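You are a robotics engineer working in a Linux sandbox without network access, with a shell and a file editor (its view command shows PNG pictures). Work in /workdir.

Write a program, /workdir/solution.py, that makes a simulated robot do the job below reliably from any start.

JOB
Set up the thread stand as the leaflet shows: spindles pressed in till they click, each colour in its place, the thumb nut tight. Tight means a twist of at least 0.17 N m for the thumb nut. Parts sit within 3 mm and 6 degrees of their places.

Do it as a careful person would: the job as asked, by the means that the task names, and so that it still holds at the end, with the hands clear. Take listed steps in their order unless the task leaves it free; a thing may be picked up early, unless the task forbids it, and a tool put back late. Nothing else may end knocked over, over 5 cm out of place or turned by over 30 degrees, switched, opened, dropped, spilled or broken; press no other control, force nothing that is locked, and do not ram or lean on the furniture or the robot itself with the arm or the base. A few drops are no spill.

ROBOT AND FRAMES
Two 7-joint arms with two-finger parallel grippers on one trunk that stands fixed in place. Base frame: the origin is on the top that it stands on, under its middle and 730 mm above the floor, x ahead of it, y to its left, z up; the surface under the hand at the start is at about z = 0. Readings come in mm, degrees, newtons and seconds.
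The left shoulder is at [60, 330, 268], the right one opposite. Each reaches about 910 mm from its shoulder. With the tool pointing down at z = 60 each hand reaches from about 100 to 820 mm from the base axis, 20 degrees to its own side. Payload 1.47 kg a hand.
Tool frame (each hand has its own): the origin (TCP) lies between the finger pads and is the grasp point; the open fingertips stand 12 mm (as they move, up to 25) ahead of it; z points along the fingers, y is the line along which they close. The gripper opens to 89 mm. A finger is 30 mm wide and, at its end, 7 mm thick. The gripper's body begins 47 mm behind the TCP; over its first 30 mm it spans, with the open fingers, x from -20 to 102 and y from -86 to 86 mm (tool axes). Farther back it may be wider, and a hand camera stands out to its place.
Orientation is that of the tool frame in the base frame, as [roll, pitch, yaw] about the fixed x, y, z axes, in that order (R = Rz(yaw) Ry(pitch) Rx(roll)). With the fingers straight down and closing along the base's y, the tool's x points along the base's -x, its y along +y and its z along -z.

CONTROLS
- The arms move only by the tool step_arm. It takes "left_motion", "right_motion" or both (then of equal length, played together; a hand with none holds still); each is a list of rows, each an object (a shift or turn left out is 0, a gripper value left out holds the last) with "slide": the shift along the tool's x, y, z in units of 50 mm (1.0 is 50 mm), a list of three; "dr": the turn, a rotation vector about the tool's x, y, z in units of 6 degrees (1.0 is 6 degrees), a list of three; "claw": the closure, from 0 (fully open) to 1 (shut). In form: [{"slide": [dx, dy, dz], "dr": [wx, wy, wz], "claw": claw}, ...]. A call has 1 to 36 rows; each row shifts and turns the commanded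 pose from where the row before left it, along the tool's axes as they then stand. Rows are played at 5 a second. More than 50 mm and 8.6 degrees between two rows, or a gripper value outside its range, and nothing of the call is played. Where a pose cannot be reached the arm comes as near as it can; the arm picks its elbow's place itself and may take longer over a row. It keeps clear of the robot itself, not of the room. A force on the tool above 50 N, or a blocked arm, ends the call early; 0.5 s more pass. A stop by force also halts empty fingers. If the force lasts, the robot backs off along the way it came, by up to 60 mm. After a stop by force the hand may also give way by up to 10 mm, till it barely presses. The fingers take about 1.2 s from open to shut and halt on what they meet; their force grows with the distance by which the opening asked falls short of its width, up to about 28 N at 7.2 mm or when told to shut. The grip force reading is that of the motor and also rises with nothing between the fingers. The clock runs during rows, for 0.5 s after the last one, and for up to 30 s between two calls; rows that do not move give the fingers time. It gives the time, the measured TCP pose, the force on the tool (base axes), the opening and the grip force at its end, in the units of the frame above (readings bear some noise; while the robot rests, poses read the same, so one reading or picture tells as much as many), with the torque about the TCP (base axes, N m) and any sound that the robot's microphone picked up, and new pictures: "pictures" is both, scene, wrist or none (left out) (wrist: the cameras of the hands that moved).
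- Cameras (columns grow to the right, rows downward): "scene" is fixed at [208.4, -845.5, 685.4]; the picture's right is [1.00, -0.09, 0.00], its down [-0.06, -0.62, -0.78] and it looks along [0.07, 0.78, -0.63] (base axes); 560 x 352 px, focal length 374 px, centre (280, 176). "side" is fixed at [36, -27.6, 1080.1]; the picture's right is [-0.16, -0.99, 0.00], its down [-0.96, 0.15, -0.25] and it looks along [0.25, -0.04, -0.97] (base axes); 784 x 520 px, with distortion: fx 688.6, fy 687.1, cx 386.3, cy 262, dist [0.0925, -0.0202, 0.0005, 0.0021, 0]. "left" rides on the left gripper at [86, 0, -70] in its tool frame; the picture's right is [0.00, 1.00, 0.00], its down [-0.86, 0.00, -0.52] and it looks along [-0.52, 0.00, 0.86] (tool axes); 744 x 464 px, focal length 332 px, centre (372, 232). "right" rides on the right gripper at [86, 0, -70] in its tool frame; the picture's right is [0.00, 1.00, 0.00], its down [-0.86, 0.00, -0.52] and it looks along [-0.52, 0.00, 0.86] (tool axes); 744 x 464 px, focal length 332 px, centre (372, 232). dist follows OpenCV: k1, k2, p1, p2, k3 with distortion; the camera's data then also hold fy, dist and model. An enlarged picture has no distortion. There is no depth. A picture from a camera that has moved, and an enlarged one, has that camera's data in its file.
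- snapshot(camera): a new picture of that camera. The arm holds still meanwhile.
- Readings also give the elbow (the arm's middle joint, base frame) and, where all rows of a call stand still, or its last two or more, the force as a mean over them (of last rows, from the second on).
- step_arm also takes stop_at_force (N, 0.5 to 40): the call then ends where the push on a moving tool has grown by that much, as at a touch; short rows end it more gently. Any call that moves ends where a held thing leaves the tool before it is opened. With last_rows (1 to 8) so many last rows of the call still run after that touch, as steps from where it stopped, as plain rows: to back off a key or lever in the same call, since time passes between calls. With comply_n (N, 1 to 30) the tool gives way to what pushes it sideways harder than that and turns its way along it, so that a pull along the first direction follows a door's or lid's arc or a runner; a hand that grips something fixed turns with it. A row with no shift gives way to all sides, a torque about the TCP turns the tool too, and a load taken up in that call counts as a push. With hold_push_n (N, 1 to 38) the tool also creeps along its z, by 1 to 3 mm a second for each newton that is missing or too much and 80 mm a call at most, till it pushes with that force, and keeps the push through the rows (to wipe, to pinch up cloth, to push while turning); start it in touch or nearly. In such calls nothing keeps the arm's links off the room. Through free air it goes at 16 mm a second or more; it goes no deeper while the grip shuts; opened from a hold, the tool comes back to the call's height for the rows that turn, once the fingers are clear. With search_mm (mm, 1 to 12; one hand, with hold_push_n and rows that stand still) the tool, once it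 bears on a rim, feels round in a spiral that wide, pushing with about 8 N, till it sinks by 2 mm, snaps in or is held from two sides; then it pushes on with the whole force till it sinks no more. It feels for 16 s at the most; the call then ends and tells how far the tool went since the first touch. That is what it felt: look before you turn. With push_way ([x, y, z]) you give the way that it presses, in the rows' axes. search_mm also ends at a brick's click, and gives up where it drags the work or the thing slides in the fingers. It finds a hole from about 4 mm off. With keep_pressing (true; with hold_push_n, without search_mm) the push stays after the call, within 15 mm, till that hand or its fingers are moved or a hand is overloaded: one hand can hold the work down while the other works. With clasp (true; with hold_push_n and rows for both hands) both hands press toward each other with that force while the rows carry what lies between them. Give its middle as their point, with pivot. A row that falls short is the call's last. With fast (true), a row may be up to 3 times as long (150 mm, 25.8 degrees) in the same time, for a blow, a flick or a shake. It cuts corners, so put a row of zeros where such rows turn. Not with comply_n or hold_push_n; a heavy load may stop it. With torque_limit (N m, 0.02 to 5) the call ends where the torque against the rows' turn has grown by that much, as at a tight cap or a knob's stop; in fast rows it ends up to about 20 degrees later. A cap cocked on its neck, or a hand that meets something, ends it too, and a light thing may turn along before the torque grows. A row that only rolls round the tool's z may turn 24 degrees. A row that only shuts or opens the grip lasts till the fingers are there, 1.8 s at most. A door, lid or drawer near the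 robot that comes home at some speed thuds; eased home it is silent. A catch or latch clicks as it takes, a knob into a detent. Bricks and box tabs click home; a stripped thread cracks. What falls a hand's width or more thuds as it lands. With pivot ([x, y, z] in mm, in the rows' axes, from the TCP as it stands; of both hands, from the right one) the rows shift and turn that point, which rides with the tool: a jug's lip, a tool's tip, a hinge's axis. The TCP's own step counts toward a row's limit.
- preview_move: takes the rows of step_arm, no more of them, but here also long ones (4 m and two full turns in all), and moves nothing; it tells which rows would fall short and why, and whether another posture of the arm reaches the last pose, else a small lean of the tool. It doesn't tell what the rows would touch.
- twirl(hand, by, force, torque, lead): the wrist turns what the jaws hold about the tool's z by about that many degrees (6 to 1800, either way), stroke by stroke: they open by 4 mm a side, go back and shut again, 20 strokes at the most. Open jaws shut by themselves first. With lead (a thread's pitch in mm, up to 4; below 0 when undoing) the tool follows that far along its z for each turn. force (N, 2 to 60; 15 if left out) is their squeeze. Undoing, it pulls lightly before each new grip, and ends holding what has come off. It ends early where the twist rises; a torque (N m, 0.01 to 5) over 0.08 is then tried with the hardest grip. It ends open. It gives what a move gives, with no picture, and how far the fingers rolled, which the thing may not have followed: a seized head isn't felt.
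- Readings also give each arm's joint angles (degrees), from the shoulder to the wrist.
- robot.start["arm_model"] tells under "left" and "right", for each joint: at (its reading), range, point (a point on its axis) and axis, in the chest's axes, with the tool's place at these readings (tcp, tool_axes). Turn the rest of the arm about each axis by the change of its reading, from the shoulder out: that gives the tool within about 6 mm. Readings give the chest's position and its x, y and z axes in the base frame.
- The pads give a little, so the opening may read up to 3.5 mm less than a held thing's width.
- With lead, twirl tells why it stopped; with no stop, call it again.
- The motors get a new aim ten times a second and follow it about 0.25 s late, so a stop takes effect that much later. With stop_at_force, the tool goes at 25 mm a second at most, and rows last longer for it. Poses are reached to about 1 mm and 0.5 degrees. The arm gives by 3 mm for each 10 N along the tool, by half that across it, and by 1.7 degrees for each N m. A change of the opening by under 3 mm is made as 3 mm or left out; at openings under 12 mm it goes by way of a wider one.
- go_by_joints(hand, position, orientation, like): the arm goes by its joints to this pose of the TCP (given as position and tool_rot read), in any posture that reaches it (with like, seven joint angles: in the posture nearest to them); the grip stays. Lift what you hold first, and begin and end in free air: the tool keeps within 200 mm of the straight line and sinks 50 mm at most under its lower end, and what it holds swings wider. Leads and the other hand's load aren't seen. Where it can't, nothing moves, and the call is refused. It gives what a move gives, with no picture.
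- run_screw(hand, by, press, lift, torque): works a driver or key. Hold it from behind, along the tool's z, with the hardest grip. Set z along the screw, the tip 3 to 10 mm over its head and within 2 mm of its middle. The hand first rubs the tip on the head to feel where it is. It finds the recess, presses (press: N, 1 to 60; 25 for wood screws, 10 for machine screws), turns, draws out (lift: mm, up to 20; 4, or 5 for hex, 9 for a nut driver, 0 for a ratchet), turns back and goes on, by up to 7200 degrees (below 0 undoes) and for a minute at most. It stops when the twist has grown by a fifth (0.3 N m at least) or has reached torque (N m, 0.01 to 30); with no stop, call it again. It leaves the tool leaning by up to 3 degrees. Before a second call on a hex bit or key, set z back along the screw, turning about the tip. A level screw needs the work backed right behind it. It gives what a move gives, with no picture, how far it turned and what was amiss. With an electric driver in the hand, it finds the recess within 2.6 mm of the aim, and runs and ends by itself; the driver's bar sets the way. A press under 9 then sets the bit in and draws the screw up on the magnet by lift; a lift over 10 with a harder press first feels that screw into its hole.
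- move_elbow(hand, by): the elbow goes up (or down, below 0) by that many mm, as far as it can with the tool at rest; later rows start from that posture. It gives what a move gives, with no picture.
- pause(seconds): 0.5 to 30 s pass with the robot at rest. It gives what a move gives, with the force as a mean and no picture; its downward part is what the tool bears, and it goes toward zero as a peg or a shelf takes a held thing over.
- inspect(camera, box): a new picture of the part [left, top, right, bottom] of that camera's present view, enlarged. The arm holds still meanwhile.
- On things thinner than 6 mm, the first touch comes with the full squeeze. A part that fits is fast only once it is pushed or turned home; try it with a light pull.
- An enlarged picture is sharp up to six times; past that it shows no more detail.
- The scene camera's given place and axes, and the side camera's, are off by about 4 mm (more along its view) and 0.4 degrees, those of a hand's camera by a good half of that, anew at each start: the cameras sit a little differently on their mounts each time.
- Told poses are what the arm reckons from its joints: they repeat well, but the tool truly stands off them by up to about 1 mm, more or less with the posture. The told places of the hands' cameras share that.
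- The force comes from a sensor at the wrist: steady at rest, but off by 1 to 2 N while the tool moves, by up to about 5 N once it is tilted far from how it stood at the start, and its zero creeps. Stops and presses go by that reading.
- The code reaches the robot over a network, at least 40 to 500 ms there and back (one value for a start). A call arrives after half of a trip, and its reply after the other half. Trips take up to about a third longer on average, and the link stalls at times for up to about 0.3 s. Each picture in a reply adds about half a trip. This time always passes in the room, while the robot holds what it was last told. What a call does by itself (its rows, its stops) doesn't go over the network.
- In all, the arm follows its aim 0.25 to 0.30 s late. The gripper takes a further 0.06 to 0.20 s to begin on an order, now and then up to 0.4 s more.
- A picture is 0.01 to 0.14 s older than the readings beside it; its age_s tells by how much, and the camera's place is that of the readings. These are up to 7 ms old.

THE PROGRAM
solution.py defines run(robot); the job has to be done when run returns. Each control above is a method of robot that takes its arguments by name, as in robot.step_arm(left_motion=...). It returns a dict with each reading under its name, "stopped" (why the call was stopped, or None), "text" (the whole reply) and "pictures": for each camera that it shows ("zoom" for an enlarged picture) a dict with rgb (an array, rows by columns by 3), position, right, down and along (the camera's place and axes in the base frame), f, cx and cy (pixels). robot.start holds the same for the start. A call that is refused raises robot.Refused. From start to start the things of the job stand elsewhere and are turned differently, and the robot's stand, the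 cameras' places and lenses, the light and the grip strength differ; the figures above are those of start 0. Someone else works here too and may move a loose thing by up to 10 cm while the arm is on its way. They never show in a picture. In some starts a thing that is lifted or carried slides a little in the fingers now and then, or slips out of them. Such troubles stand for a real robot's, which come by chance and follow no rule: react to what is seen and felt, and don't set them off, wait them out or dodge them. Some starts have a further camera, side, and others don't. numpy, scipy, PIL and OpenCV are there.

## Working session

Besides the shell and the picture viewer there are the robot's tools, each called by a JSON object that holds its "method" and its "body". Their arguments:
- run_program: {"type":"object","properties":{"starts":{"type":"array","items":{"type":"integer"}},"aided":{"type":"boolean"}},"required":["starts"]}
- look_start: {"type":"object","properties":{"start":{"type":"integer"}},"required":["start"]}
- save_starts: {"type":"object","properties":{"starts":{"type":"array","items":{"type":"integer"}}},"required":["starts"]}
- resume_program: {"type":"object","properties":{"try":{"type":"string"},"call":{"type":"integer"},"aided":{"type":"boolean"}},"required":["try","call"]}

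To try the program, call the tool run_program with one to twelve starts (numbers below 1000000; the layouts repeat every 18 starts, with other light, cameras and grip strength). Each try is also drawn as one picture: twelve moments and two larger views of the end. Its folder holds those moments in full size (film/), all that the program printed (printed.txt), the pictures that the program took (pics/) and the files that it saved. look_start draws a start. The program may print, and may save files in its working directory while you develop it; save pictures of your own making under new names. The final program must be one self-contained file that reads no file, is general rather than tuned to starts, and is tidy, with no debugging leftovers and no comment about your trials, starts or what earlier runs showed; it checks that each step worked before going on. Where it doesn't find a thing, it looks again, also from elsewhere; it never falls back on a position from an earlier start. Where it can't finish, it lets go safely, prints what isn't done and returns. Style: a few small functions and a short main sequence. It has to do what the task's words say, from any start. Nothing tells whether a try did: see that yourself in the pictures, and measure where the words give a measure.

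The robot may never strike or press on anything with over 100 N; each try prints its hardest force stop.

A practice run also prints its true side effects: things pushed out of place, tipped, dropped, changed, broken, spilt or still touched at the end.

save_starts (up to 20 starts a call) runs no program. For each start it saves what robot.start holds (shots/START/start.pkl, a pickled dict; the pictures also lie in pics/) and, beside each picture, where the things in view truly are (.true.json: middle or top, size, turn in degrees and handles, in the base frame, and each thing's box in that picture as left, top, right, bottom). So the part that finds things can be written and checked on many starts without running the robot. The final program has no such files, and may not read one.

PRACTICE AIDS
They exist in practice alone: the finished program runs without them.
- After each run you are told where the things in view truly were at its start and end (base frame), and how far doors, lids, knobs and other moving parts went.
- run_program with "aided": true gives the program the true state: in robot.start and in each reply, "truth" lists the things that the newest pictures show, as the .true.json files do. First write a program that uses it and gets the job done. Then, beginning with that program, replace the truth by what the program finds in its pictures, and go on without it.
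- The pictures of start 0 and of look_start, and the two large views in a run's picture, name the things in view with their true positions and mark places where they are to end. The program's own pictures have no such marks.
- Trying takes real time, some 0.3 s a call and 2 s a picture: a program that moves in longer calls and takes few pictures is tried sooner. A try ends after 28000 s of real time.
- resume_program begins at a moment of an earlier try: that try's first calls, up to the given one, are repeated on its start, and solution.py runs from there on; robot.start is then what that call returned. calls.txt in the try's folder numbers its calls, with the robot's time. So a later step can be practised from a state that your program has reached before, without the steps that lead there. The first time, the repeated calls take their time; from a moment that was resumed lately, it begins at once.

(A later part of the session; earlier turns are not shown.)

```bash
            pose = nudged(pose @ shift(*shape.middle), rotation_vector=swing(pose[:3, 2], Z)) @ shift(*-shape.middle)
        for _ in range(3):
            points, sight = apply(pose, shape.feelers), apply(pose, shape.middle) - eye
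            drop = (points[:, 2] - self.room.floor(points)).min()
            if drop < 7:
                pose = nudged(pose, -sight * drop / min(sight[2], -0.5 * norm(sight)))
        return pose

    def confirm(self, picture, thing, guesses):
        """Takes a thing as found if it fits the picture near one of the guesses."""
        reaches = thing.kind.step * np.array([0.4, 1.0])
        socketed = thing.colour == 'steel' and tilt_of(guesses[0]) < 10
        if socketed:
            pose, agreement = best_fit([picture], thing.shape, guesses, (2, 2, 0.7, 1, 1, 3), reaches,
                                       about=guesses[0], in_view=0.4)
        elif thing.host is None:
            pose, agreement = best_fit([picture], thing.shape, guesses, LEVEL, reaches, in_view=0.3)
        else:
            guesses = [self.settled(thing, guess, picture.eye) for guess in guesses]
            pose, agreement = best_fit([picture], thing.shape, guesses, (4, 4, 3, 8, 8, 4), reaches, in_view=0.65)
            pose = self.settled(thing, pose, picture.eye)
        found = agreement > AGREES and (socketed or colour_share(picture, thing, pose) > 0.4)
        if found:
            self.room.update(thing, pose)
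        return found

    def check_others(self, hand, but):
        """Marks the things as lost that should be in plain view and are not there."""
        picture = self.look(hand)
        screens = picture.screens
        for thing in self.room.things:
            if not (thing.lost or thing.done or thing is but):
                picture.screens = [screen for screen in screens if screen[1] is not thing.pose]
                if share_in_view(picture, thing.shape, thing.pose) > 0.6 and norm(thing.middle - picture.eye) < 350:
                    if fit_edges([picture], thing.shape, thing.pose, (2, 2, 1, 1, 1, 1), 3)[1] < 0.35:
                        thing.hint = thing.pose
                        raise Setback(f'the {thing.name} is not where it was')

    def try_hint(self, hand, thing):
        corners = apply(thing.hint, thing.shape.corners)
        return self.confirm(self.look(hand, corners), thing, [thing.hint])

    def scan(self, hand, centre, half_width, things):
        """Seeks the lost ones of the things in a square of the table, from where the hand is."""
        picture = self.look(hand, centre + grid(half_width, half_width), 0)
        for thing in (thing for thing in things if thing.lost):
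            tried, step = [], thing.kind.step
            for score, guess in search(picture, thing, centre, half_width, step):
                spot = apply(guess, thing.shape.middle)
                if score < 0.42 or len(tried) == 3 or not thing.lost:
                    break
                if all(norm(spot - other) > min(thing.shape.radius, 40) for other in tried):
                    tried.append(spot)
                    close = self.look(hand, apply(guess, thing.shape.corners), 6 * step)
                    guesses = [pose for _, pose in search(close, thing, spot, 5 * step, step / 2)[:4]]
                    if self.confirm(close, thing, [guess] + guesses):
                        picture.screens.append((thing.shape, thing.pose))

    def seek(self, thing):
        """Looks for a lost thing where it should be, then all over the table and from several sides."""
        near = apply(thing.hint, thing.shape.middle) * (X + Y) + BOARD_TOP * Z
        tiles = sorted(TABLE_TILES, key=lambda tile: norm(tile - near))
        for side, tile in [*product((0, 80), [near]), *product((0, -80), tiles[:5]), *product((20, 90), tiles)]:
            hand = self.room.hand_for(tile)
            if self.view(hand, tile, side) and not (tile is near and self.try_hint(hand, thing)):
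                self.scan(hand, tile, 130, [thing] + [other for other in self.room.things if other.kind is BOBBINS and other is not thing])
            if not thing.lost:
                return
        raise GiveUp(f'the {thing.name} is nowhere to be seen')
E
cat > src/80_planner.py <<'E'


# ------------------------------------------------------------------ choosing a grip

ROOMY, TIGHT = 6.0, 0.8
LIFT, HOVER = 45.0, 16.0


@dataclass
class Stance:
    """A part's pose for taking or leaving it, the arm's joints just short of it, and how awkward that is."""
    pose: np.ndarray
    joints: np.ndarray
    cost: float


def standoff(part, grip):
    """How far the tool stands back from a grip when its fingers are well clear of the part."""
    points = apply(inverse(grip.tool), part.shape.feelers)
    return 50 - points[np.abs(points[:, 0]) < 40, 2].min()


def slant_costs(hand, tools):
    """A cost for each tool pose that grows as it leans and as the wrist is twisted."""
    outward, facing = unit((tools[:, :3, 3] - hand.chain.shoulder) * (X + Y)), unit(np.cross(Z, tools[:, :3, 1]))
    lean, twist = (np.degrees(np.arccos(np.clip(cosine, -1, 1))) for cosine in (-tools[:, 2, 2], (outward * facing).sum(1)))
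    return np.where(lean < 100, 0.025 * lean + 0.005 * twist, np.inf)


class Planner:
    """Chooses the hand, the grip and the arm's posture for moving a part."""

    def __init__(self, room):
        self.room = room

    def stance(self, hand, part, grip, poses, height=None, budget=100.0):
        """The handiest of a part's poses for taking it or, given a height to come down from, for leaving it; or None."""
        room, shape, best = self.room, hand_shape(grip.width, grip.width + PLAY), None
        tools = poses @ grip.tool
        costs = slant_costs(hand, tools)
        costs[(tools[:, 2, :3] @ shape.corners.T).min(1) + tools[:, 2, 3] < TIGHT] = np.inf
        for cost, pose, tool in sorted(zip(costs, poses, tools), key=lambda option: option[0]):
            if cost >= budget:
                break
            if height is None:
                path = [nudged(tool, LIFT * Z)] + [tool @ shift(z=-back) for back in np.linspace(5, standoff(part, grip), 4)]
            else:
                path = [nudged(tool, up * Z) for up in np.linspace(5, max(height + HOVER, standoff(part, grip)), 5)]
            if hand.chain.may_reach(tool) and room.gap(shape, tool, but=[part]) > TIGHT:
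                gap = min(ROOMY, *[room.gap(shape, stop, but=[part]) for stop in path])
                hidden = room.hidden_share(apply(pose, some(part.shape.feelers, 40)), (path[-1] @ hand.mount)[:3, 3], part)
                cost += 8 / max(gap, 0.01) - 8 / ROOMY + 4 * hidden
                joints = room.posture(hand, path[-1], path[0], tool, parked=True) if cost < budget and gap > TIGHT else None
                if joints is not None:
                    best, budget = Stance(pose, joints, cost), cost - 0.3
        return best

    def move(self, part, grips, goals, height):
        """The handiest (hand, grip, stance) for taking a part so that it can be left at one of the goals; or None."""
        starts, choices = part.kind.alike(part.pose), []
        for hand, grip in product(self.room.hands, grips):
            fixed = grip.cost + 0.003 * abs(part.middle[1] - hand.chain.shoulder[1])
            choices.append((fixed, *[slant_costs(hand, poses @ grip.tool).min() for poses in (starts, goals)], hand, grip))
        best, budget = None, 100.0
        for fixed, least_take, least_leave, hand, grip in sorted(choices, key=lambda choice: sum(choice[:3])):
            if fixed + least_take + least_leave >= budget:
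                break
            take = self.stance(hand, part, grip, starts, None, budget - fixed - least_leave)
            leave = take and self.stance(hand, part, grip, goals, height, budget - fixed - take.cost)
            if leave:
                best, budget = (hand, grip, take), fixed + take.cost + leave.cost - 0.5
        return best

    def free_spots(self, part):
        """A few level, bare spots near a part that a hand pointing down can reach."""
        ring = Shape(drum(1, 60, part.shape.radius + 20, count=12), spacing=10)
        spots = []
        for spot in sorted(grid(480, 30) + 340 * X, key=lambda spot: norm(spot - part.middle)):
            handy = min(norm((spot - hand.chain.shoulder)[:2]) for hand in self.room.hands) > 240
            inside = 180 < spot[0] and (spot[:2] < self.room.limits - (150, 110)).all()
            if handy and inside and len(spots) < 4 and all(norm(spot - other) > 80 for other in spots):
                floor = self.room.floor(ring.feelers + spot)
                if np.ptp(floor) == 0 and self.room.gap(ring, shift(*spot + floor[0] * Z), but=[part]) > 0:
                    spots.append(spot + floor[0] * Z)
        return spots

    def rest_stops(self, part):
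        """Sets of poses in which to put a part down for a better grip: standing if it can, else lying."""
        kind, spots = part.kind, self.free_spots(part)
        for tilts in ((0, kind.topples, -kind.topples), (90, -90))[not kind.topples:] if spots else ():
            yield np.array([kind.resting(turn(yaw * Z) @ turn(tilt * Y), spot)
                            for spot, tilt, yaw in product(spots, tilts, range(0, 360, 30))])

    def next_take(self, part):
        """How to take a part so that it can go to its place, or else to a rest stop."""
        kind = part.kind
        move = self.move(part, [grip for grip in kind.grips if grip.pitch < kind.steepest], kind.alike(part.place), kind.entry)
        for goals in () if move else self.rest_stops(part):
            move = move or self.move(part, kind.grips, goals, 0)
        if move is None:
            raise GiveUp(f'no hand can get at the {part.name}')
        return move
E
cat > src/90_job.py <<'E'


# ------------------------------------------------------------------ the job

ATTEMPTS = 24
CLICK_FORCES = (14, 27, 40)
NUT_TORQUE = 0.25


class Job:
    """The steps of the job."""

    def __init__(self, robot):
        self.link = Link(robot)
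        self.hands = [Hand(self.link, 'left'), Hand(self.link, 'right')]
        self.stand, self.lectern = Thing('stand', STANDS, 'green'), Thing('leaflet', LECTERNS, 'paper')
        self.rack, self.tray = Thing('rack', RACKS, 'wood'), Thing('tray', TRAYS, 'wood')
        self.parts = leaflet(self.stand)
        self.room = Room(self.hands, [self.lectern, self.stand, self.rack, self.tray, *self.parts])
        self.finder, self.planner = Finder(self.room), Planner(self.room)

    def survey(self):
        room, finder = self.room, self.finder
        for hand in self.hands[::-1]:
            if hand.pose[2, 3] < hand.park[2, 3] - 10:
                hand.glide(nudged(hand.pose, Z * (hand.park - hand.pose)[2, 3]))
            room.park(hand)
            hand.grey = table_grey(hand.look().rgb)
        for pitch, hand in product((35, 20), self.hands[::-1]):
            if self.lectern.lost:
                hand.glide(hand.park @ turn(pitch * Y))
                finder.scan(hand, np.array([570, 0, 0]), 250, [self.lectern])
                hand.glide(hand.park)
        for hand, board in zip(self.hands, (self.rack, self.tray)):
            finder.scan(hand, np.array([330, 0.6 * hand.park[1, 3], 0]), 250, [self.stand, board])
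        room.limits = np.array([self.lectern.pose[0, 3] + 195, max(room.limits[1], self.rack.pose[1, 3] + 285)])
        for part, at in zip((part for part in self.parts if part.colour == 'steel'), (*RACK_SPINDLES, RACK_MAST)):
            part.pose = self.rack.pose @ shift(*at, BOARD_TOP)
        for hand, board in zip(self.hands, (self.rack, self.tray)):
            while not finder.calibrate(hand, self.stand):
                finder.seek(self.stand)
            room.park(hand)
            finder.confirm(finder.look(hand, board.corners, at=board), board, [board.pose])
            mine = [part for part in self.parts[::-1] if part.lost and (part.kind in (HOLDERS, NUTS)) == (board is self.rack)]
            for part in mine:
                part.hint = board.pose
            finder.scan(hand, board.middle, 190, mine)

    def take(self, part):
        hand, grip, stance = self.planner.next_take(part)
        back = standoff(part, grip)
        self.room.park(self.room.other(hand))
        hand.set_opening(grip.width + PLAY)
        self.room.travel(hand, stance.pose @ grip.tool @ shift(z=-back), stance.joints)
        self.finder.check_others(hand, but=part)
        part.hint = stance.pose
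        if not self.finder.try_hint(hand, part):
            raise Setback(f'the {part.name} is not where it was')
        tool = part.pose @ grip.tool
        hand.glide(tool @ shift(z=15 - back))
        if hand.glide(tool, pace=4, stop_at_force=5):
            if norm((hand.pose - tool)[:3, 3]) > 3:
                hand.glide(tool @ shift(z=-back))
                part.hint = part.pose
                raise Setback(f'the fingers met something beside the {part.name}')
            hand.glide(hand.pose @ shift(z=-1))
        hand.set_opening(0)
        if abs(hand.opening - grip.width) > 4.5:
            hand.set_opening(max(hand.opening, grip.width) + PLAY)
            hand.glide(tool @ shift(z=-back))
            part.hint = part.pose
            raise Setback(f'the fingers missed the {part.name}')
        hand.load, hand.load_pose = part, inverse(hand.pose) @ part.pose
        hand.load_pose[1, 3] = 0
        hand.glide(nudged(hand.pose, LIFT * Z), pace=8)

    def measure_load(self, hand, picture):
        part, tool = hand.load, picture.camera @ inverse(hand.mount)
        pose, agreement = best_fit([picture], part.shape, [tool @ hand.load_pose], (1, 0.2, 2, 0.3, 2, 0.3), (1.2, 3, 6),
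                                   about=tool @ shift(z=15))
        hand.load_pose = inverse(tool) @ pose

    def measure_host(self, hand, part, close):
        host = part.host
        pictures = [close, self.finder.look(hand, host.corners, at=host)]
        close.screens = pictures[1].screens
        spread = (3, 3, 0.5, 0.1, 0.1, 2) if host is self.stand else (1, 1, 0.5, 1, 1, 2)
        pose, agreement = best_fit(pictures, host.shape, [host.pose], spread, (1.5, 4), about=host.pose)
        if agreement < 0.45:
            self.stand.hint = self.stand.pose
            raise Setback(f'the {host.name} is not where it was')
        self.room.update(host, pose)

    def insert(self, hand, stance):
        part, entry = hand.load, hand.load.kind.entry
        seat = inverse(part.host.pose) @ stance.pose

        def tool_at(height):
            return nudged(part.host.pose @ seat @ inverse(hand.load_pose), height * part.host.pose[:3, 2])

        def height():
            return (hand.pose - tool_at(0))[2, 3]

        self.room.travel(hand, tool_at(entry + HOVER), stance.joints)
        close = self.finder.look(hand, np.vstack([part.corners, apply(part.place, grid(22, 22) + entry * Z)]), 5, at=part)
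        self.measure_load(hand, close)
        self.measure_host(hand, part, close)
        hand.glide(tool_at(entry + 4), pace=5)
        hand.glide(tool_at(-4), pace=3, stop_at_force=5)
        print(part.name, 'height', height())
        if height() > entry - 3 and part.kind is not NUTS:
            hand.glide(tool_at(entry + HOVER), pace=5)
            raise Setback(f'the {part.name} did not go on')
        if part.kind is NUTS:
            for _ in range(3):
                reply = self.link.call('twirl', hand=hand.name, by=1800, force=15, torque=NUT_TORQUE, lead=1)
                if reply['stopped']:
                    break
        self.let_go(hand)

    def let_go(self, hand):
        part = hand.load
        up = standoff(part, Grip(inverse(hand.load_pose), 0))
        part.hint, hand.load = part.pose, None
        hand.set_opening(hand.opening + PLAY)
        hand.glide(nudged(hand.pose, max(part.kind.entry + HOVER, up) * Z), pace=12)
        self.finder.try_hint(hand, part)

    def leave(self, hand):
        part, grip = hand.load, Grip(inverse(hand.load_pose), round(hand.opening))
        self.room.park(self.room.other(hand))
        if grip.pitch < part.kind.steepest:
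            stance = self.planner.stance(hand, part, grip, part.kind.alike(part.place), part.kind.entry)
            if stance:
                return self.insert(hand, stance)
        for goals in self.planner.rest_stops(part):
            stance = self.planner.stance(hand, part, grip, goals, 0)
            if stance:
                tool = stance.pose @ grip.tool
                self.room.travel(hand, nudged(tool, 2 * HOVER * Z), stance.joints)
                hand.glide(tool, pace=3, stop_at_force=4)
                return self.let_go(hand)
        raise GiveUp(f'there is no room to put the {part.name} down')

    def press_home(self, spindle):
        press = Grip(shift(*2 * spindle.shape.middle + tip_reach(0) * Z) @ DOWN, 0)
        hand = min(self.hands, key=lambda hand: norm(hand.pose[:3, 3] - spindle.middle))
        stance = self.planner.stance(hand, spindle, press, spindle.kind.alike(spindle.pose), 0)
        tool = stance.pose @ press.tool
        hand.set_opening(0)
        self.room.travel(hand, nudged(tool, HOVER * Z), stance.joints)
        for force in CLICK_FORCES:
            if not self.link.clicked:
                hand.glide(nudged(tool, -16 * Z), pace=1.5, stop_at_force=force)
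        hand.glide(nudged(tool, 25 * Z))
        if not self.link.clicked:
            spindle.hint = spindle.pose
            raise Setback(f'the {spindle.name} did not click')

    def is_in_place(self, part):
        offsets = [inverse(part.place) @ pose for pose in part.kind.alike(part.pose)]
        best = min(offsets, key=lambda offset: norm(turn_of(offset)))
        print(part.name, 'offset', best[:3, 3], turn_of(best))
        return norm(best[:3, 3]) < 5 and norm(turn_of(best)) < 10

    def fit(self, part):
        self.link.clicked = False
        for _ in range(ATTEMPTS):
            try:
                for thing in self.room.things:
                    if thing.lost:
                        self.finder.seek(thing)
                holders = [hand for hand in self.hands if hand.load]
                if holders:
                    self.leave(holders[0])
                elif not self.is_in_place(part):
                    self.take(part)
                else:
                    if part.kind is SPINDLES:
                        self.press_home(part)
                    part.done = True
                    return
            except Setback as setback:
                print(setback)
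        raise GiveUp(f'the {part.name} would not go to its place')


def run(robot):
    job = Job(robot)
    job.survey()
    for part in job.parts:
        job.fit(part)
    for hand in job.hands:
        job.room.park(hand)
E
python - <<'E'
import sys;sys.path.insert(0,'/workdir/tools')
from ed import ed
ed('10','true_to=0.45):','true_to=0.45, bare=0):',
'''        self.corners = np.vstack([solid.corners for solid in solids])
        self.middle''','''        self.coloured, self.bare = solids[:len(solids) - bare], solids[len(solids) - bare:]
        self.corners = np.vstack([solid.corners for solid in solids])
        self.middle''',
'''        """Points at which the eye sees the first solid, which is the one that bears the thing's colour."""
        centre = self.solids[0].corners.mean(0)
        points = some(self.feelers[self.solids[0].distance(self.feelers) < 0.7], 120) * 0.8 + centre * 0.2
        for solid in self.solids[1:]:
            points = points[~solid.hides(eye, points)]
        return points
''','''        """Points at which the eye sees the thing's colour."""
        points = self.core
        for solid in self.bare:
            points = points[~solid.hides(eye, points)]
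        return points

    @cached_property
    def core(self):
        """Points a little way inside the first solid."""
        first = self.solids[0]
        return some(self.feelers[first.distance(self.feelers) < 0.7], 120) * 0.8 + first.corners.mean(0) * 0.2

    def girths(self, heights):
        """The width along y at these heights."""
        return 2 * np.max([np.interp(heights, (solid.least[2], solid.most[2]), (solid.low[:, 1].max(), solid.high[:, 1].max()), 0, 0)
                           for solid in self.solids], 0)
''')
ed('10',"self.coloured, self.bare = solids[:len(solids) - bare], solids[len(solids) - bare:]","self.bare = solids[len(solids) - bare:]")
ed('20','SPINDLE_FOOT, MAST_FOOT = 10.0, 20.0\n','','rim(0, 3.3, facing=-1)])','rim(0, 3.3, facing=-1)], bare=2)','marks=[rim(78, 6.8)])','marks=[rim(78, 6.8)], bare=2)',
'drum(99, 100, 4, 3, count=24))','drum(99, 100, 4, 3, count=24), spacing=3)','drum(196.4, 198, 3, 2, count=16))','drum(196.4, 198, 3, 2, count=16), spacing=3)')
ed('30','WAYS = 12\n','WAYS = 12\nLOOSE = (6, 6, 4, 0.4, 0.4, 2)\n','[6, 6, 4, 0.4, 0.4, 2], 9','LOOSE, 9',
"'steel': red < 0.35}","'steel': (np.abs(red) < 0.12) & (np.abs(blue + 0.06) < 0.12) & self.busy}",
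'''    def edge_maps(self, reach):''','''    @cached_property
    def slopes(self):
        """The tones' gradients as complex numbers, squared so that opposite ones add up."""
        return (((cv2.Sobel(self.tones, -1, 1, 0) + 1j * cv2.Sobel(self.tones, -1, 0, 1)) / 4) ** 2).sum(-1)

    @property
    def busy(self):
        """A mask of what lies within a few mm of an edge."""
        to_edge = cv2.distanceTransform((np.abs(self.slopes) < 0.06 ** 2).astype(np.uint8), cv2.DIST_L2, 3)
        return to_edge < 5 * self.focal / self.eye[2]

    def edge_maps(self, reach):''',
'''        slopes = (cv2.Sobel(self.tones, -1, 1, 0) + 1j * cv2.Sobel(self.tones, -1, 0, 1)) / 4
        doubled = (slopes ** 2).sum(-1)
''','','np.abs(doubled)','np.abs(self.slopes)','np.angle(doubled)','np.angle(self.slopes)')
ed('40','''self.slack(joints) > 3 and joints[5] > 12 else None''','''self.is_usable(joints) else None''',
'''    def slack(self, joints):
        return np.minimum(joints - self.limits[:, 0], self.limits[:, 1] - joints).min()
''','''    def is_usable(self, joints):
        """Whether the joints are off their stops, the wrist is bent and the forearm is clear of the shoulder."""
        slack = np.minimum(joints - self.limits[:, 0], self.limits[:, 1] - joints)
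        return slack.min() > 4 and slack[3] > 4 + 0.12 * abs(joints[2]) and slack[6] > 12 and joints[5] > 12

    def may_reach(self, pose):
        return 150 < norm((pose[:3, 3] - 247 * pose[:3, 2] - self.shoulder)[:2]) < 750
''')
ed('50',"self.robot, self.readings, self.log, self.still = robot, robot.start, '', True","self.robot, self.readings, self.still, self.clicked = robot, robot.start, True, False",
"        self.log += reply['text']\n","        self.clicked |= bool(re.search('heard:.*(snap|click)', reply['text']))\n",
'''    def play(self, rows, **options):
        return self.link.call('step_arm', **{f'{self.name}_motion': rows}, **options)

    def set_opening(self, opening):
        self.play(''','''    def command(self, control, **arguments):
        """Runs a control and keeps track of the load. Tells why the move stopped early, or None."""
        stopped = self.link.call(control, **arguments)['stopped']
        if self.load:
            self.load.pose = self.pose @ self.load_pose
            if self.opening < 3 or 'left the tool' in (stopped or ''):
                self.lose_load()
        return stopped

    def lose_load(self):
        part, self.load = self.load, None
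        part.hint, part.pose = part.pose, None
        self.set_opening(np.ptp(part.shape.solids[0].corners[:, 1]) + PLAY)
        self.glide(nudged(self.pose, 60 * Z), stop_at_force=10)
        raise Setback(f'the {part.name} slipped out of the fingers')

    def play(self, rows, **options):
        return self.command('step_arm', **{f'{self.name}_motion': rows}, **options)

    def set_opening(self, opening):
        if abs(opening - self.opening) > 2:
            self.play(''',"return self.play(rows, **options)['stopped']","return self.play(rows, **options)",
'''        reply = self.link.call('go_by_joints', hand=self.name, position=pose[:3, 3].tolist(),
                               orientation=angles.tolist(), like=joints.tolist())
        if reply['stopped']:
            raise Setback(reply['stopped'])''','''        stopped = self.command('go_by_joints', hand=self.name, position=pose[:3, 3].tolist(),
                               orientation=angles.tolist(), like=joints.tolist())
        if stopped:
            raise Setback(stopped)''')
ed('10','from contextlib','import re\nfrom contextlib')
ed('60',' or abs(joints[6]) > 160','',
'''        """The height of the table, a board or the stand's plate under the points."""''','''        """The height of the table, the boards or the stand under the points, leaving out what is near an edge."""''',
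'''                plate = thing.shape.solids[0]
                over = (np.abs(apply(inverse(thing.pose), points)) < plate.most - 4)[:, :2].all(1)
                heights[over] = PLATE_TOP if thing.kind is STANDS else BOARD_TOP
''','''                flat = apply(inverse(thing.pose), points) * (X + Y)
                for solid in thing.shape.solids:
                    over = (flat @ solid.normals[:-2].T - solid.offsets[:-2]).max(1) < -3
                    heights[over] = PLATE_TOP if solid is STAND.solids[0] else solid.most[2]
''','''    def floor(self, points):''','''    def update(self, thing, pose):
        """Notes a thing's pose, and that of the parts which are on it."""
        thing.pose, thing.hint = pose, None
        for part in self.things:
            if part.done and part.host is thing:
                self.update(part, part.place)

    def floor(self, points):''',
'''        hand = self.hands[bool(point[1] < 0)]
''','''        hand = min(self.hands, key=lambda hand: norm(hand.chain.shoulder - point) + 0.5 * norm(hand.pose[:3, 3] - point))
''',"The hand on a point's side of the table;","The hand that gets to a point best;")
E
./build.sh dev/debug.py; python - <<'E'
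import sys;sys.path.insert(0,'/workdir/tools')
from ed import ed
ed('/workdir/dev/debug.py','''@_wrap(None,'plan_move')''','''@_wrap(Planner,'move')''',
"[p.hand.name,'pitch %.0f'%np.degrees(np.arctan2(p.grip[2,0],-p.grip[2,2])),inverse(p.grip)[:3,3],'gaps',p.take.gap,p.leave.gap,np.round(p.take.joints),np.round(p.leave.joints)]",
"[p[0].name,'pitch %.0f'%np.degrees(np.arctan2(p[1].tool[2,0],-p[1].tool[2,2])),inverse(p[1].tool)[:3,3],'w',p[1].width,'costs',p[1].cost,p[2].cost,np.round(p[2].joints)]",
"' | '.join(extra))","' | '.join(extra).replace('the force on the tool changed by as much as was asked','FORCE').split('; the commanded')[0])")
E
./build.sh dev/debug.py
python - <<'E'
import time,sys,pickle
sys.path.insert(0,'/workdir')
from solution import *
import builtins
for k in 'BOBBINS SPINDLES HOLDERS CONES MASTS BARS NUTS'.split():
    t=time.time();K=globals()[k];builtins.print(k,len(K.grips),sorted(set(g.width for g in K.grips)),len(K.rests),round(time.time()-t,1))
d=pickle.load(open('/workdir/runs/007_start0/survey.pkl','rb'))['start']
C=Chain(d['arm_model']['right'],shift(*d['chest position']))
rng=np.random.default_rng(0);R=[]
for i in range(1500):
    tool=shift(60+rng.uniform(60,400),-330,rng.uniform(20,200))@tool_turn(rng.uniform(-180,180),rng.uniform(-40,90))
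    r=norm((tool[:3,3]-247*tool[:3,2]-C.shoulder)[:2])
    if r<260:R.append((r,any(C.solve(tool,s) is not None for s in SWIVELS)))
R=np.array(R)
for a in range(60,260,20): m=(R[:,0]>a)&(R[:,0]<a+20);builtins.print(a,m.sum(),R[m,1].mean().round(2))
E
```

```text
1486 solution.py
BOBBINS 150 [20, 21] 116 0.2
SPINDLES 240 [8] 260 0.3
HOLDERS 150 [28, 29, 30, 31, 32, 33, 34] 208 0.3
CONES 87 [35, 36, 37, 38, 39, 40, 41, 42, 43, 44, 45, 46] 362 0.5
MASTS 153 [12] 600 0.2
BARS 84 [20] 152 0.1
NUTS 45 [23] 170 0.1
60 47 0.06
80 59 0.08
100 68 0.09
120 71 0.08
140 61 0.16
160 72 0.31
180 74 0.35
200 74 0.72
220 78 0.85
240 83 0.95Traceback (most recent call last):
  File "<string>", line 1, in <module>
    import solution
  File "/workdir/solution.py", line 1472, in <module>
    @_wrap(None,'plan_move')
     ~~~~~^^^^^^^^^^^^^^^^^^
  File "/workdir/solution.py", line 1433, in deco
    f=getattr(owner,name) if owner else globals()[name]
                                        ~~~~~~~~~^^^^^^
KeyError: 'plan_move'
```

```bash
cd /workdir && ls && wc -l src/*.py && cat build.sh
```

```text
build.sh
dev
log.txt
pics
runs
shots
solution.py
src
start0
tools
view
  223 src/10_geometry.py
   40 src/20_models.py
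  197 src/30_vision.py
   99 src/40_robot.py
  139 src/45_kinds.py
   28 src/47_search.py
  130 src/50_hand.py
  133 src/60_room.py
  135 src/70_finder.py
  102 src/80_planner.py
  194 src/90_job.py
 1420 total
#!/bin/sh
# ./build.sh [extra files]: no argument = final build
cd /workdir && cat src/*.py "$@" > solution.py && python -c "import solution" && wc -l solution.py
```

```bash
cd /workdir && cat src/0*.py src/10*.py src/20*.py 2>/dev/null
```

```text
"""Sets up the thread stand as its leaflet shows, using the two hand cameras and the wrist force sensors.

Lengths are in mm, angles in degrees, forces in N. A pose is a 4x4 matrix in the robot's base frame.
"""
import re
from contextlib import suppress
from dataclasses import dataclass
from functools import cached_property, lru_cache
from itertools import product

import cv2
import numpy as np
from scipy.optimize import least_squares
from scipy.spatial.transform import Rotation

X, Y, Z = np.eye(3)
FAR = 30.0


# ------------------------------------------------------------------ geometry

def shift(x=0.0, y=0.0, z=0.0):
    pose = np.eye(4)
    pose[:3, 3] = x, y, z
    return pose


def turn(rotation_vector):
    pose = np.eye(4)
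    pose[:3, :3] = cv2.Rodrigues(np.radians(np.asarray(rotation_vector, float)))[0]
    return pose


def turn_of(pose):
    return Rotation.from_matrix(pose[:3, :3]).as_rotvec(degrees=True)


def nudged(pose, move=(0, 0, 0), rotation_vector=(0, 0, 0)):
    """The pose moved, and turned about its own origin, both in the base's axes."""
    result = turn(rotation_vector) @ pose
    result[:3, 3] = pose[:3, 3] + move
    return result


def apply(pose, points):
    return np.asarray(points, float) @ pose[:3, :3].T + pose[:3, 3]


def inverse(pose):
    return np.linalg.inv(pose)


def norm(vectors):
    return np.linalg.norm(vectors, axis=-1)


def unit(vectors):
    return vectors / np.maximum(norm(vectors), 1e-9)[..., None]


def angle_between(a, b):
    return np.degrees(np.arctan2(norm(np.cross(a, b)), a @ b))


def swing(a, b):
    """The rotation vector of the shortest turn from direction a to direction b."""
    return unit(np.cross(a, b) + 1e-8 * X) * angle_between(a, b)


def tilt_of(pose):
    return angle_between(pose[:3, 2], Z)


def some(rows, count):
    return rows[np.linspace(0, len(rows) - 1, min(count, len(rows))).astype(int)]


def grid(half_width, step):
    """Level points around the origin."""
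    line = np.arange(-(half_width // step), half_width // step + 1) * step
    return np.array([(x, y, 0) for x in line for y in line])


def circle(count):
    angles = np.arange(count) * 2 * np.pi / count
    return np.stack([np.cos(angles), np.sin(angles)], 1)


class Solid:
    """A convex body between two level outlines of equally many corners."""

    def __init__(self, low, high, z0, z1, pose=np.eye(4)):
        count = len(low)
        self.low = apply(pose, np.c_[low, np.full(count, z0)])
        self.high = apply(pose, np.c_[high, np.full(count, z1)])
        self.corners = np.vstack([self.low, self.high])
        self.least, self.most = self.corners.min(0), self.corners.max(0)
        sides = unit(np.cross(np.roll(self.low, -1, 0) - self.low, self.high - self.low))
        self.normals = np.vstack([sides, -pose[:3, 2], pose[:3, 2]])
        self.offsets = (self.normals * np.vstack([self.low, self.low[0], self.high[0]])).sum(1)

    def edges(self, spacing):
        """Points along the edges, with each one's direction and the normals of its two faces."""
        count, rows = len(self.low), []
        for i in range(count):
            j = (i + 1) % count
            for a, b, face in ((self.low[i], self.low[j], count), (self.high[i], self.high[j], count + 1),
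                               (self.low[j], self.high[j], j)):
                steps = max(1, round(norm(b - a) / spacing)) if norm(b - a) > 0.05 else 0
                rows += [(a + (b - a) * (k + 0.5) / steps, unit(b - a), self.normals[i], self.normals[face])
                         for k in range(steps)]
        return np.array(rows)

    def distance(self, points):
        """Signed distance of the points; it is understated next to an edge."""
        return (points @ self.normals.T - self.offsets).max(-1)

    def hides(self, eye, points, slack=0.15):
        """Which of the points have this body between them and the eye."""
        start = points @ self.normals.T - self.offsets + slack
        end = eye @ self.normals.T - self.offsets + slack
        crossing = start / np.where(start == end, 1e-9, start - end)
        enter = np.where(start > 0, np.where(end > 0, 2, crossing), 0).max(1)
        leave = np.where((end > 0) & (start <= 0), crossing, 1).min(1)
        return enter < leave


def drum(z0, z1, r0, r1=None, at=(0, 0), count=48, pose=np.eye(4)):
    outline = circle(count) / np.cos(np.pi / count)
    return Solid(outline * r0 + at, outline * (r1 or r0) + at, z0, z1, pose)


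def rim(z, radius, at=(0, 0), count=32, facing=1, square=False):
    """The edge of a round or square hole in a level face, in the form of Solid.edges."""
    out = circle(count)
    points = out / np.abs(out).max(1, keepdims=True) if square else out
    out = np.trunc(points * 1.001) if square else out
    rows = np.zeros((count, 4, 3))
    rows[:, 0], rows[:, 1, :2], rows[:, 2] = np.c_[points * radius + at, np.full(count, z)], out[:, ::-1] * [-1, 1], Z * facing
    return rows[norm(out) < 1.1]


def block(xs, ys, zs, radius=0, pose=np.eye(4)):
    (x0, x1), (y0, y1) = sorted(xs), sorted(ys)
    centres = [(x1 - radius, y1 - radius), (x0 + radius, y1 - radius),
               (x0 + radius, y0 + radius), (x1 - radius, y0 + radius)]
    arcs = [np.roll(circle(24), -6 * k, 0)[:7 if radius else 1] * radius + centre for k, centre in enumerate(centres)]
    return Solid(np.vstack(arcs), np.vstack(arcs), *zs, pose)


class Shape:
    """A rigid thing made of solids. Its marks are rims of holes: they are seen, but hide nothing."""

    def __init__(self, *solids, marks=(), spacing=1.5, true_to=0.45, bare=0):
        self.solids, self.marks, self.spacing, self.true_to = solids, marks, spacing, true_to
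        self.bare = solids[len(solids) - bare:]
        self.corners = np.vstack([solid.corners for solid in solids])
        self.middle = (self.corners.min(0) + self.corners.max(0)) / 2
        self.radius = norm(self.corners - self.middle).max()

    @cached_property
    def edges(self):
        return np.vstack([solid.edges(self.spacing) for solid in self.solids] + list(self.marks))

    def contour(self, eye):
        """The points and directions of the creases and outlines that are seen from the eye."""
        points, directions, first, second = self.edges.transpose(1, 0, 2)
        front = [((eye - points) * normals).sum(1) > 0 for normals in (first, second)]
        sharp = (first * second).sum(1) < 0.85
        seen = np.flatnonzero(np.where(sharp, front[0] | front[1], front[0] ^ front[1]))
        probes = points + 2 * first * (norm(second) == 0)[:, None]
        for solid in self.solids:
            seen = seen[~solid.hides(eye, probes[seen])]
        return points[seen], directions[seen]

    def hides(self, eye, points):
        hidden = np.zeros(len(points), bool)
        near = norm(np.cross(self.middle - eye, unit(points - eye))) < self.radius
        for solid in self.solids if near.any() else ():
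            hidden[near] |= solid.hides(eye, points[near], -0.2)
        return hidden

    def skin(self, eye):
        """Points at which the eye sees the thing's colour."""
        points = self.core
        for solid in self.bare:
            points = points[~solid.hides(eye, points)]
        return points

    @cached_property
    def core(self):
        """Points a little way inside the first solid."""
        first = self.solids[0]
        return some(self.feelers[first.distance(self.feelers) < 0.7], 120) * 0.8 + first.corners.mean(0) * 0.2

    def girths(self, heights):
        """The width along y at these heights."""
        return 2 * np.max([np.interp(heights, (solid.least[2], solid.most[2]), (solid.low[:, 1].max(), solid.high[:, 1].max()), 0, 0)
                           for solid in self.solids], 0)

    @cached_property
    def feelers(self):
        """Edge points about 4 mm apart."""
        points = self.edges[:, 0]
        return points[np.unique(np.floor(points / 4), axis=0, return_index=True)[1]]

    def gap_to(self, points, radii=0.0):
        """How near the points (or balls around them) come to the shape, up to FAR."""
        gap = FAR
        for solid in self.solids:
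            near = np.maximum(solid.least - points, points - solid.most).max(1) - radii < gap
            if near.any():
                gap = min(gap, (solid.distance(points[near]) - np.broadcast_to(radii, near.shape)[near]).min())
        return gap


def gap_between(shape, pose, other, other_pose):
    """How near two shapes come, up to FAR; below 0 where they overlap."""
    relative = inverse(pose) @ other_pose
    corners = apply(relative, other.corners)
    if np.maximum(shape.corners.min(0) - corners.max(0), corners.min(0) - shape.corners.max(0)).max() > FAR:
        return FAR
    return min(shape.gap_to(apply(relative, other.feelers)), other.gap_to(apply(inverse(relative), shape.feelers)))


# ------------------------------------------------------------------ the kit

# In the stand's frame x runs to the right and y to the mast, as in the leaflet's view from above.
PLATE_TOP, SEAT_TOP, PIN_TOP, SOCKET_TOP = 20.0, 32.0, 34.8, 50.0
SEATS = ((-75, -10), (0, -10), (75, -10))
PINS = ((-37.5, -47), (37.5, -47))
SOCKET = (0, 42)
BOARD_TOP = 8.0
RACK_SPINDLES = ((-15, -65), (-15, 0), (-15, 65))
RACK_MAST = (80, 50)


def post(at, half, zs):
    return block((at[0] - half, at[0] + half), (at[1] - half, at[1] + half), zs)


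STAND = Shape(
    block((-124.8, 124.8), (-61.7, 61.7), (4, 18.7), 21.6), post(SOCKET, 11.3, (PLATE_TOP, SOCKET_TOP)),
    *[drum(PLATE_TOP, SEAT_TOP, 25.85, at=at) for at in SEATS],
    *[drum(PLATE_TOP, PIN_TOP - 1, 2.6, at=at, count=12) for at in PINS],
    marks=[rim(*size, at, 24) for at in SEATS for size in ((SEAT_TOP, 5.5), (SEAT_TOP - 1.5, 4.05))]
    + [rim(PIN_TOP, 1.6, at, 12) for at in PINS], spacing=4)
RACK = Shape(
    block((-125, 125), (-105, 105), (0, BOARD_TOP), 10), post(RACK_MAST, 12.6, (BOARD_TOP, 42)),
    *[drum(BOARD_TOP, 30, 10, at=at, count=24) for at in RACK_SPINDLES], spacing=4)
TRAY = Shape(block((-125, 125), (-110, 110), (0, BOARD_TOP), 10),
             *[block((74, 113), (y - 4.5, y + 4.5), (BOARD_TOP, 20)) for y in (-55, 55)], spacing=4)
LECTERN = Shape(block((0, 297), (-210, 210), (-2, 0), pose=shift(z=8) @ turn(-60 * Y)), spacing=8)
BOBBIN = Shape(drum(0.8, 10.8, 9.9), drum(0, 0.8, 10.45), drum(10.8, 11.6, 10.45),
               marks=[rim(11.6, 3.3), rim(0, 3.3, facing=-1)], bare=2)
SPINDLE = Shape(drum(1, 99, 4, count=24), drum(0, 1, 3, 4, count=24), drum(99, 100, 4, 3, count=24), spacing=3)
HOLDER = Shape(drum(0, 34, 17.1, 12), marks=[rim(34, 4.45)])
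CONE = Shape(drum(5.5, 70.7, 24, 15.7), drum(0, 5.5, 25.1, 24.1), drum(70.7, 78, 11.25, 10.05), marks=[rim(78, 6.8)], bare=2)
MAST = Shape(post((0, 0), 6, (0, 180.4)), post((0, 0), 4, (180.4, 188)),
             drum(188, 196.4, 3, count=16), drum(196.4, 198, 3, 2, count=16), spacing=3)
BAR = Shape(block((-92, 92), (-10, 10), (0, 8)), *[drum(4, 5, 5.7, at=(x, -27.2), count=24) for x, _ in SEATS],
            marks=[rim(8, 4.4, square=True)], spacing=3)
NUT = Shape(drum(10.8, 18.9, 11.3), drum(0, 10.8, 7.95), drum(18.9, 21.1, 11.3, 9.75), true_to=0.9)
```

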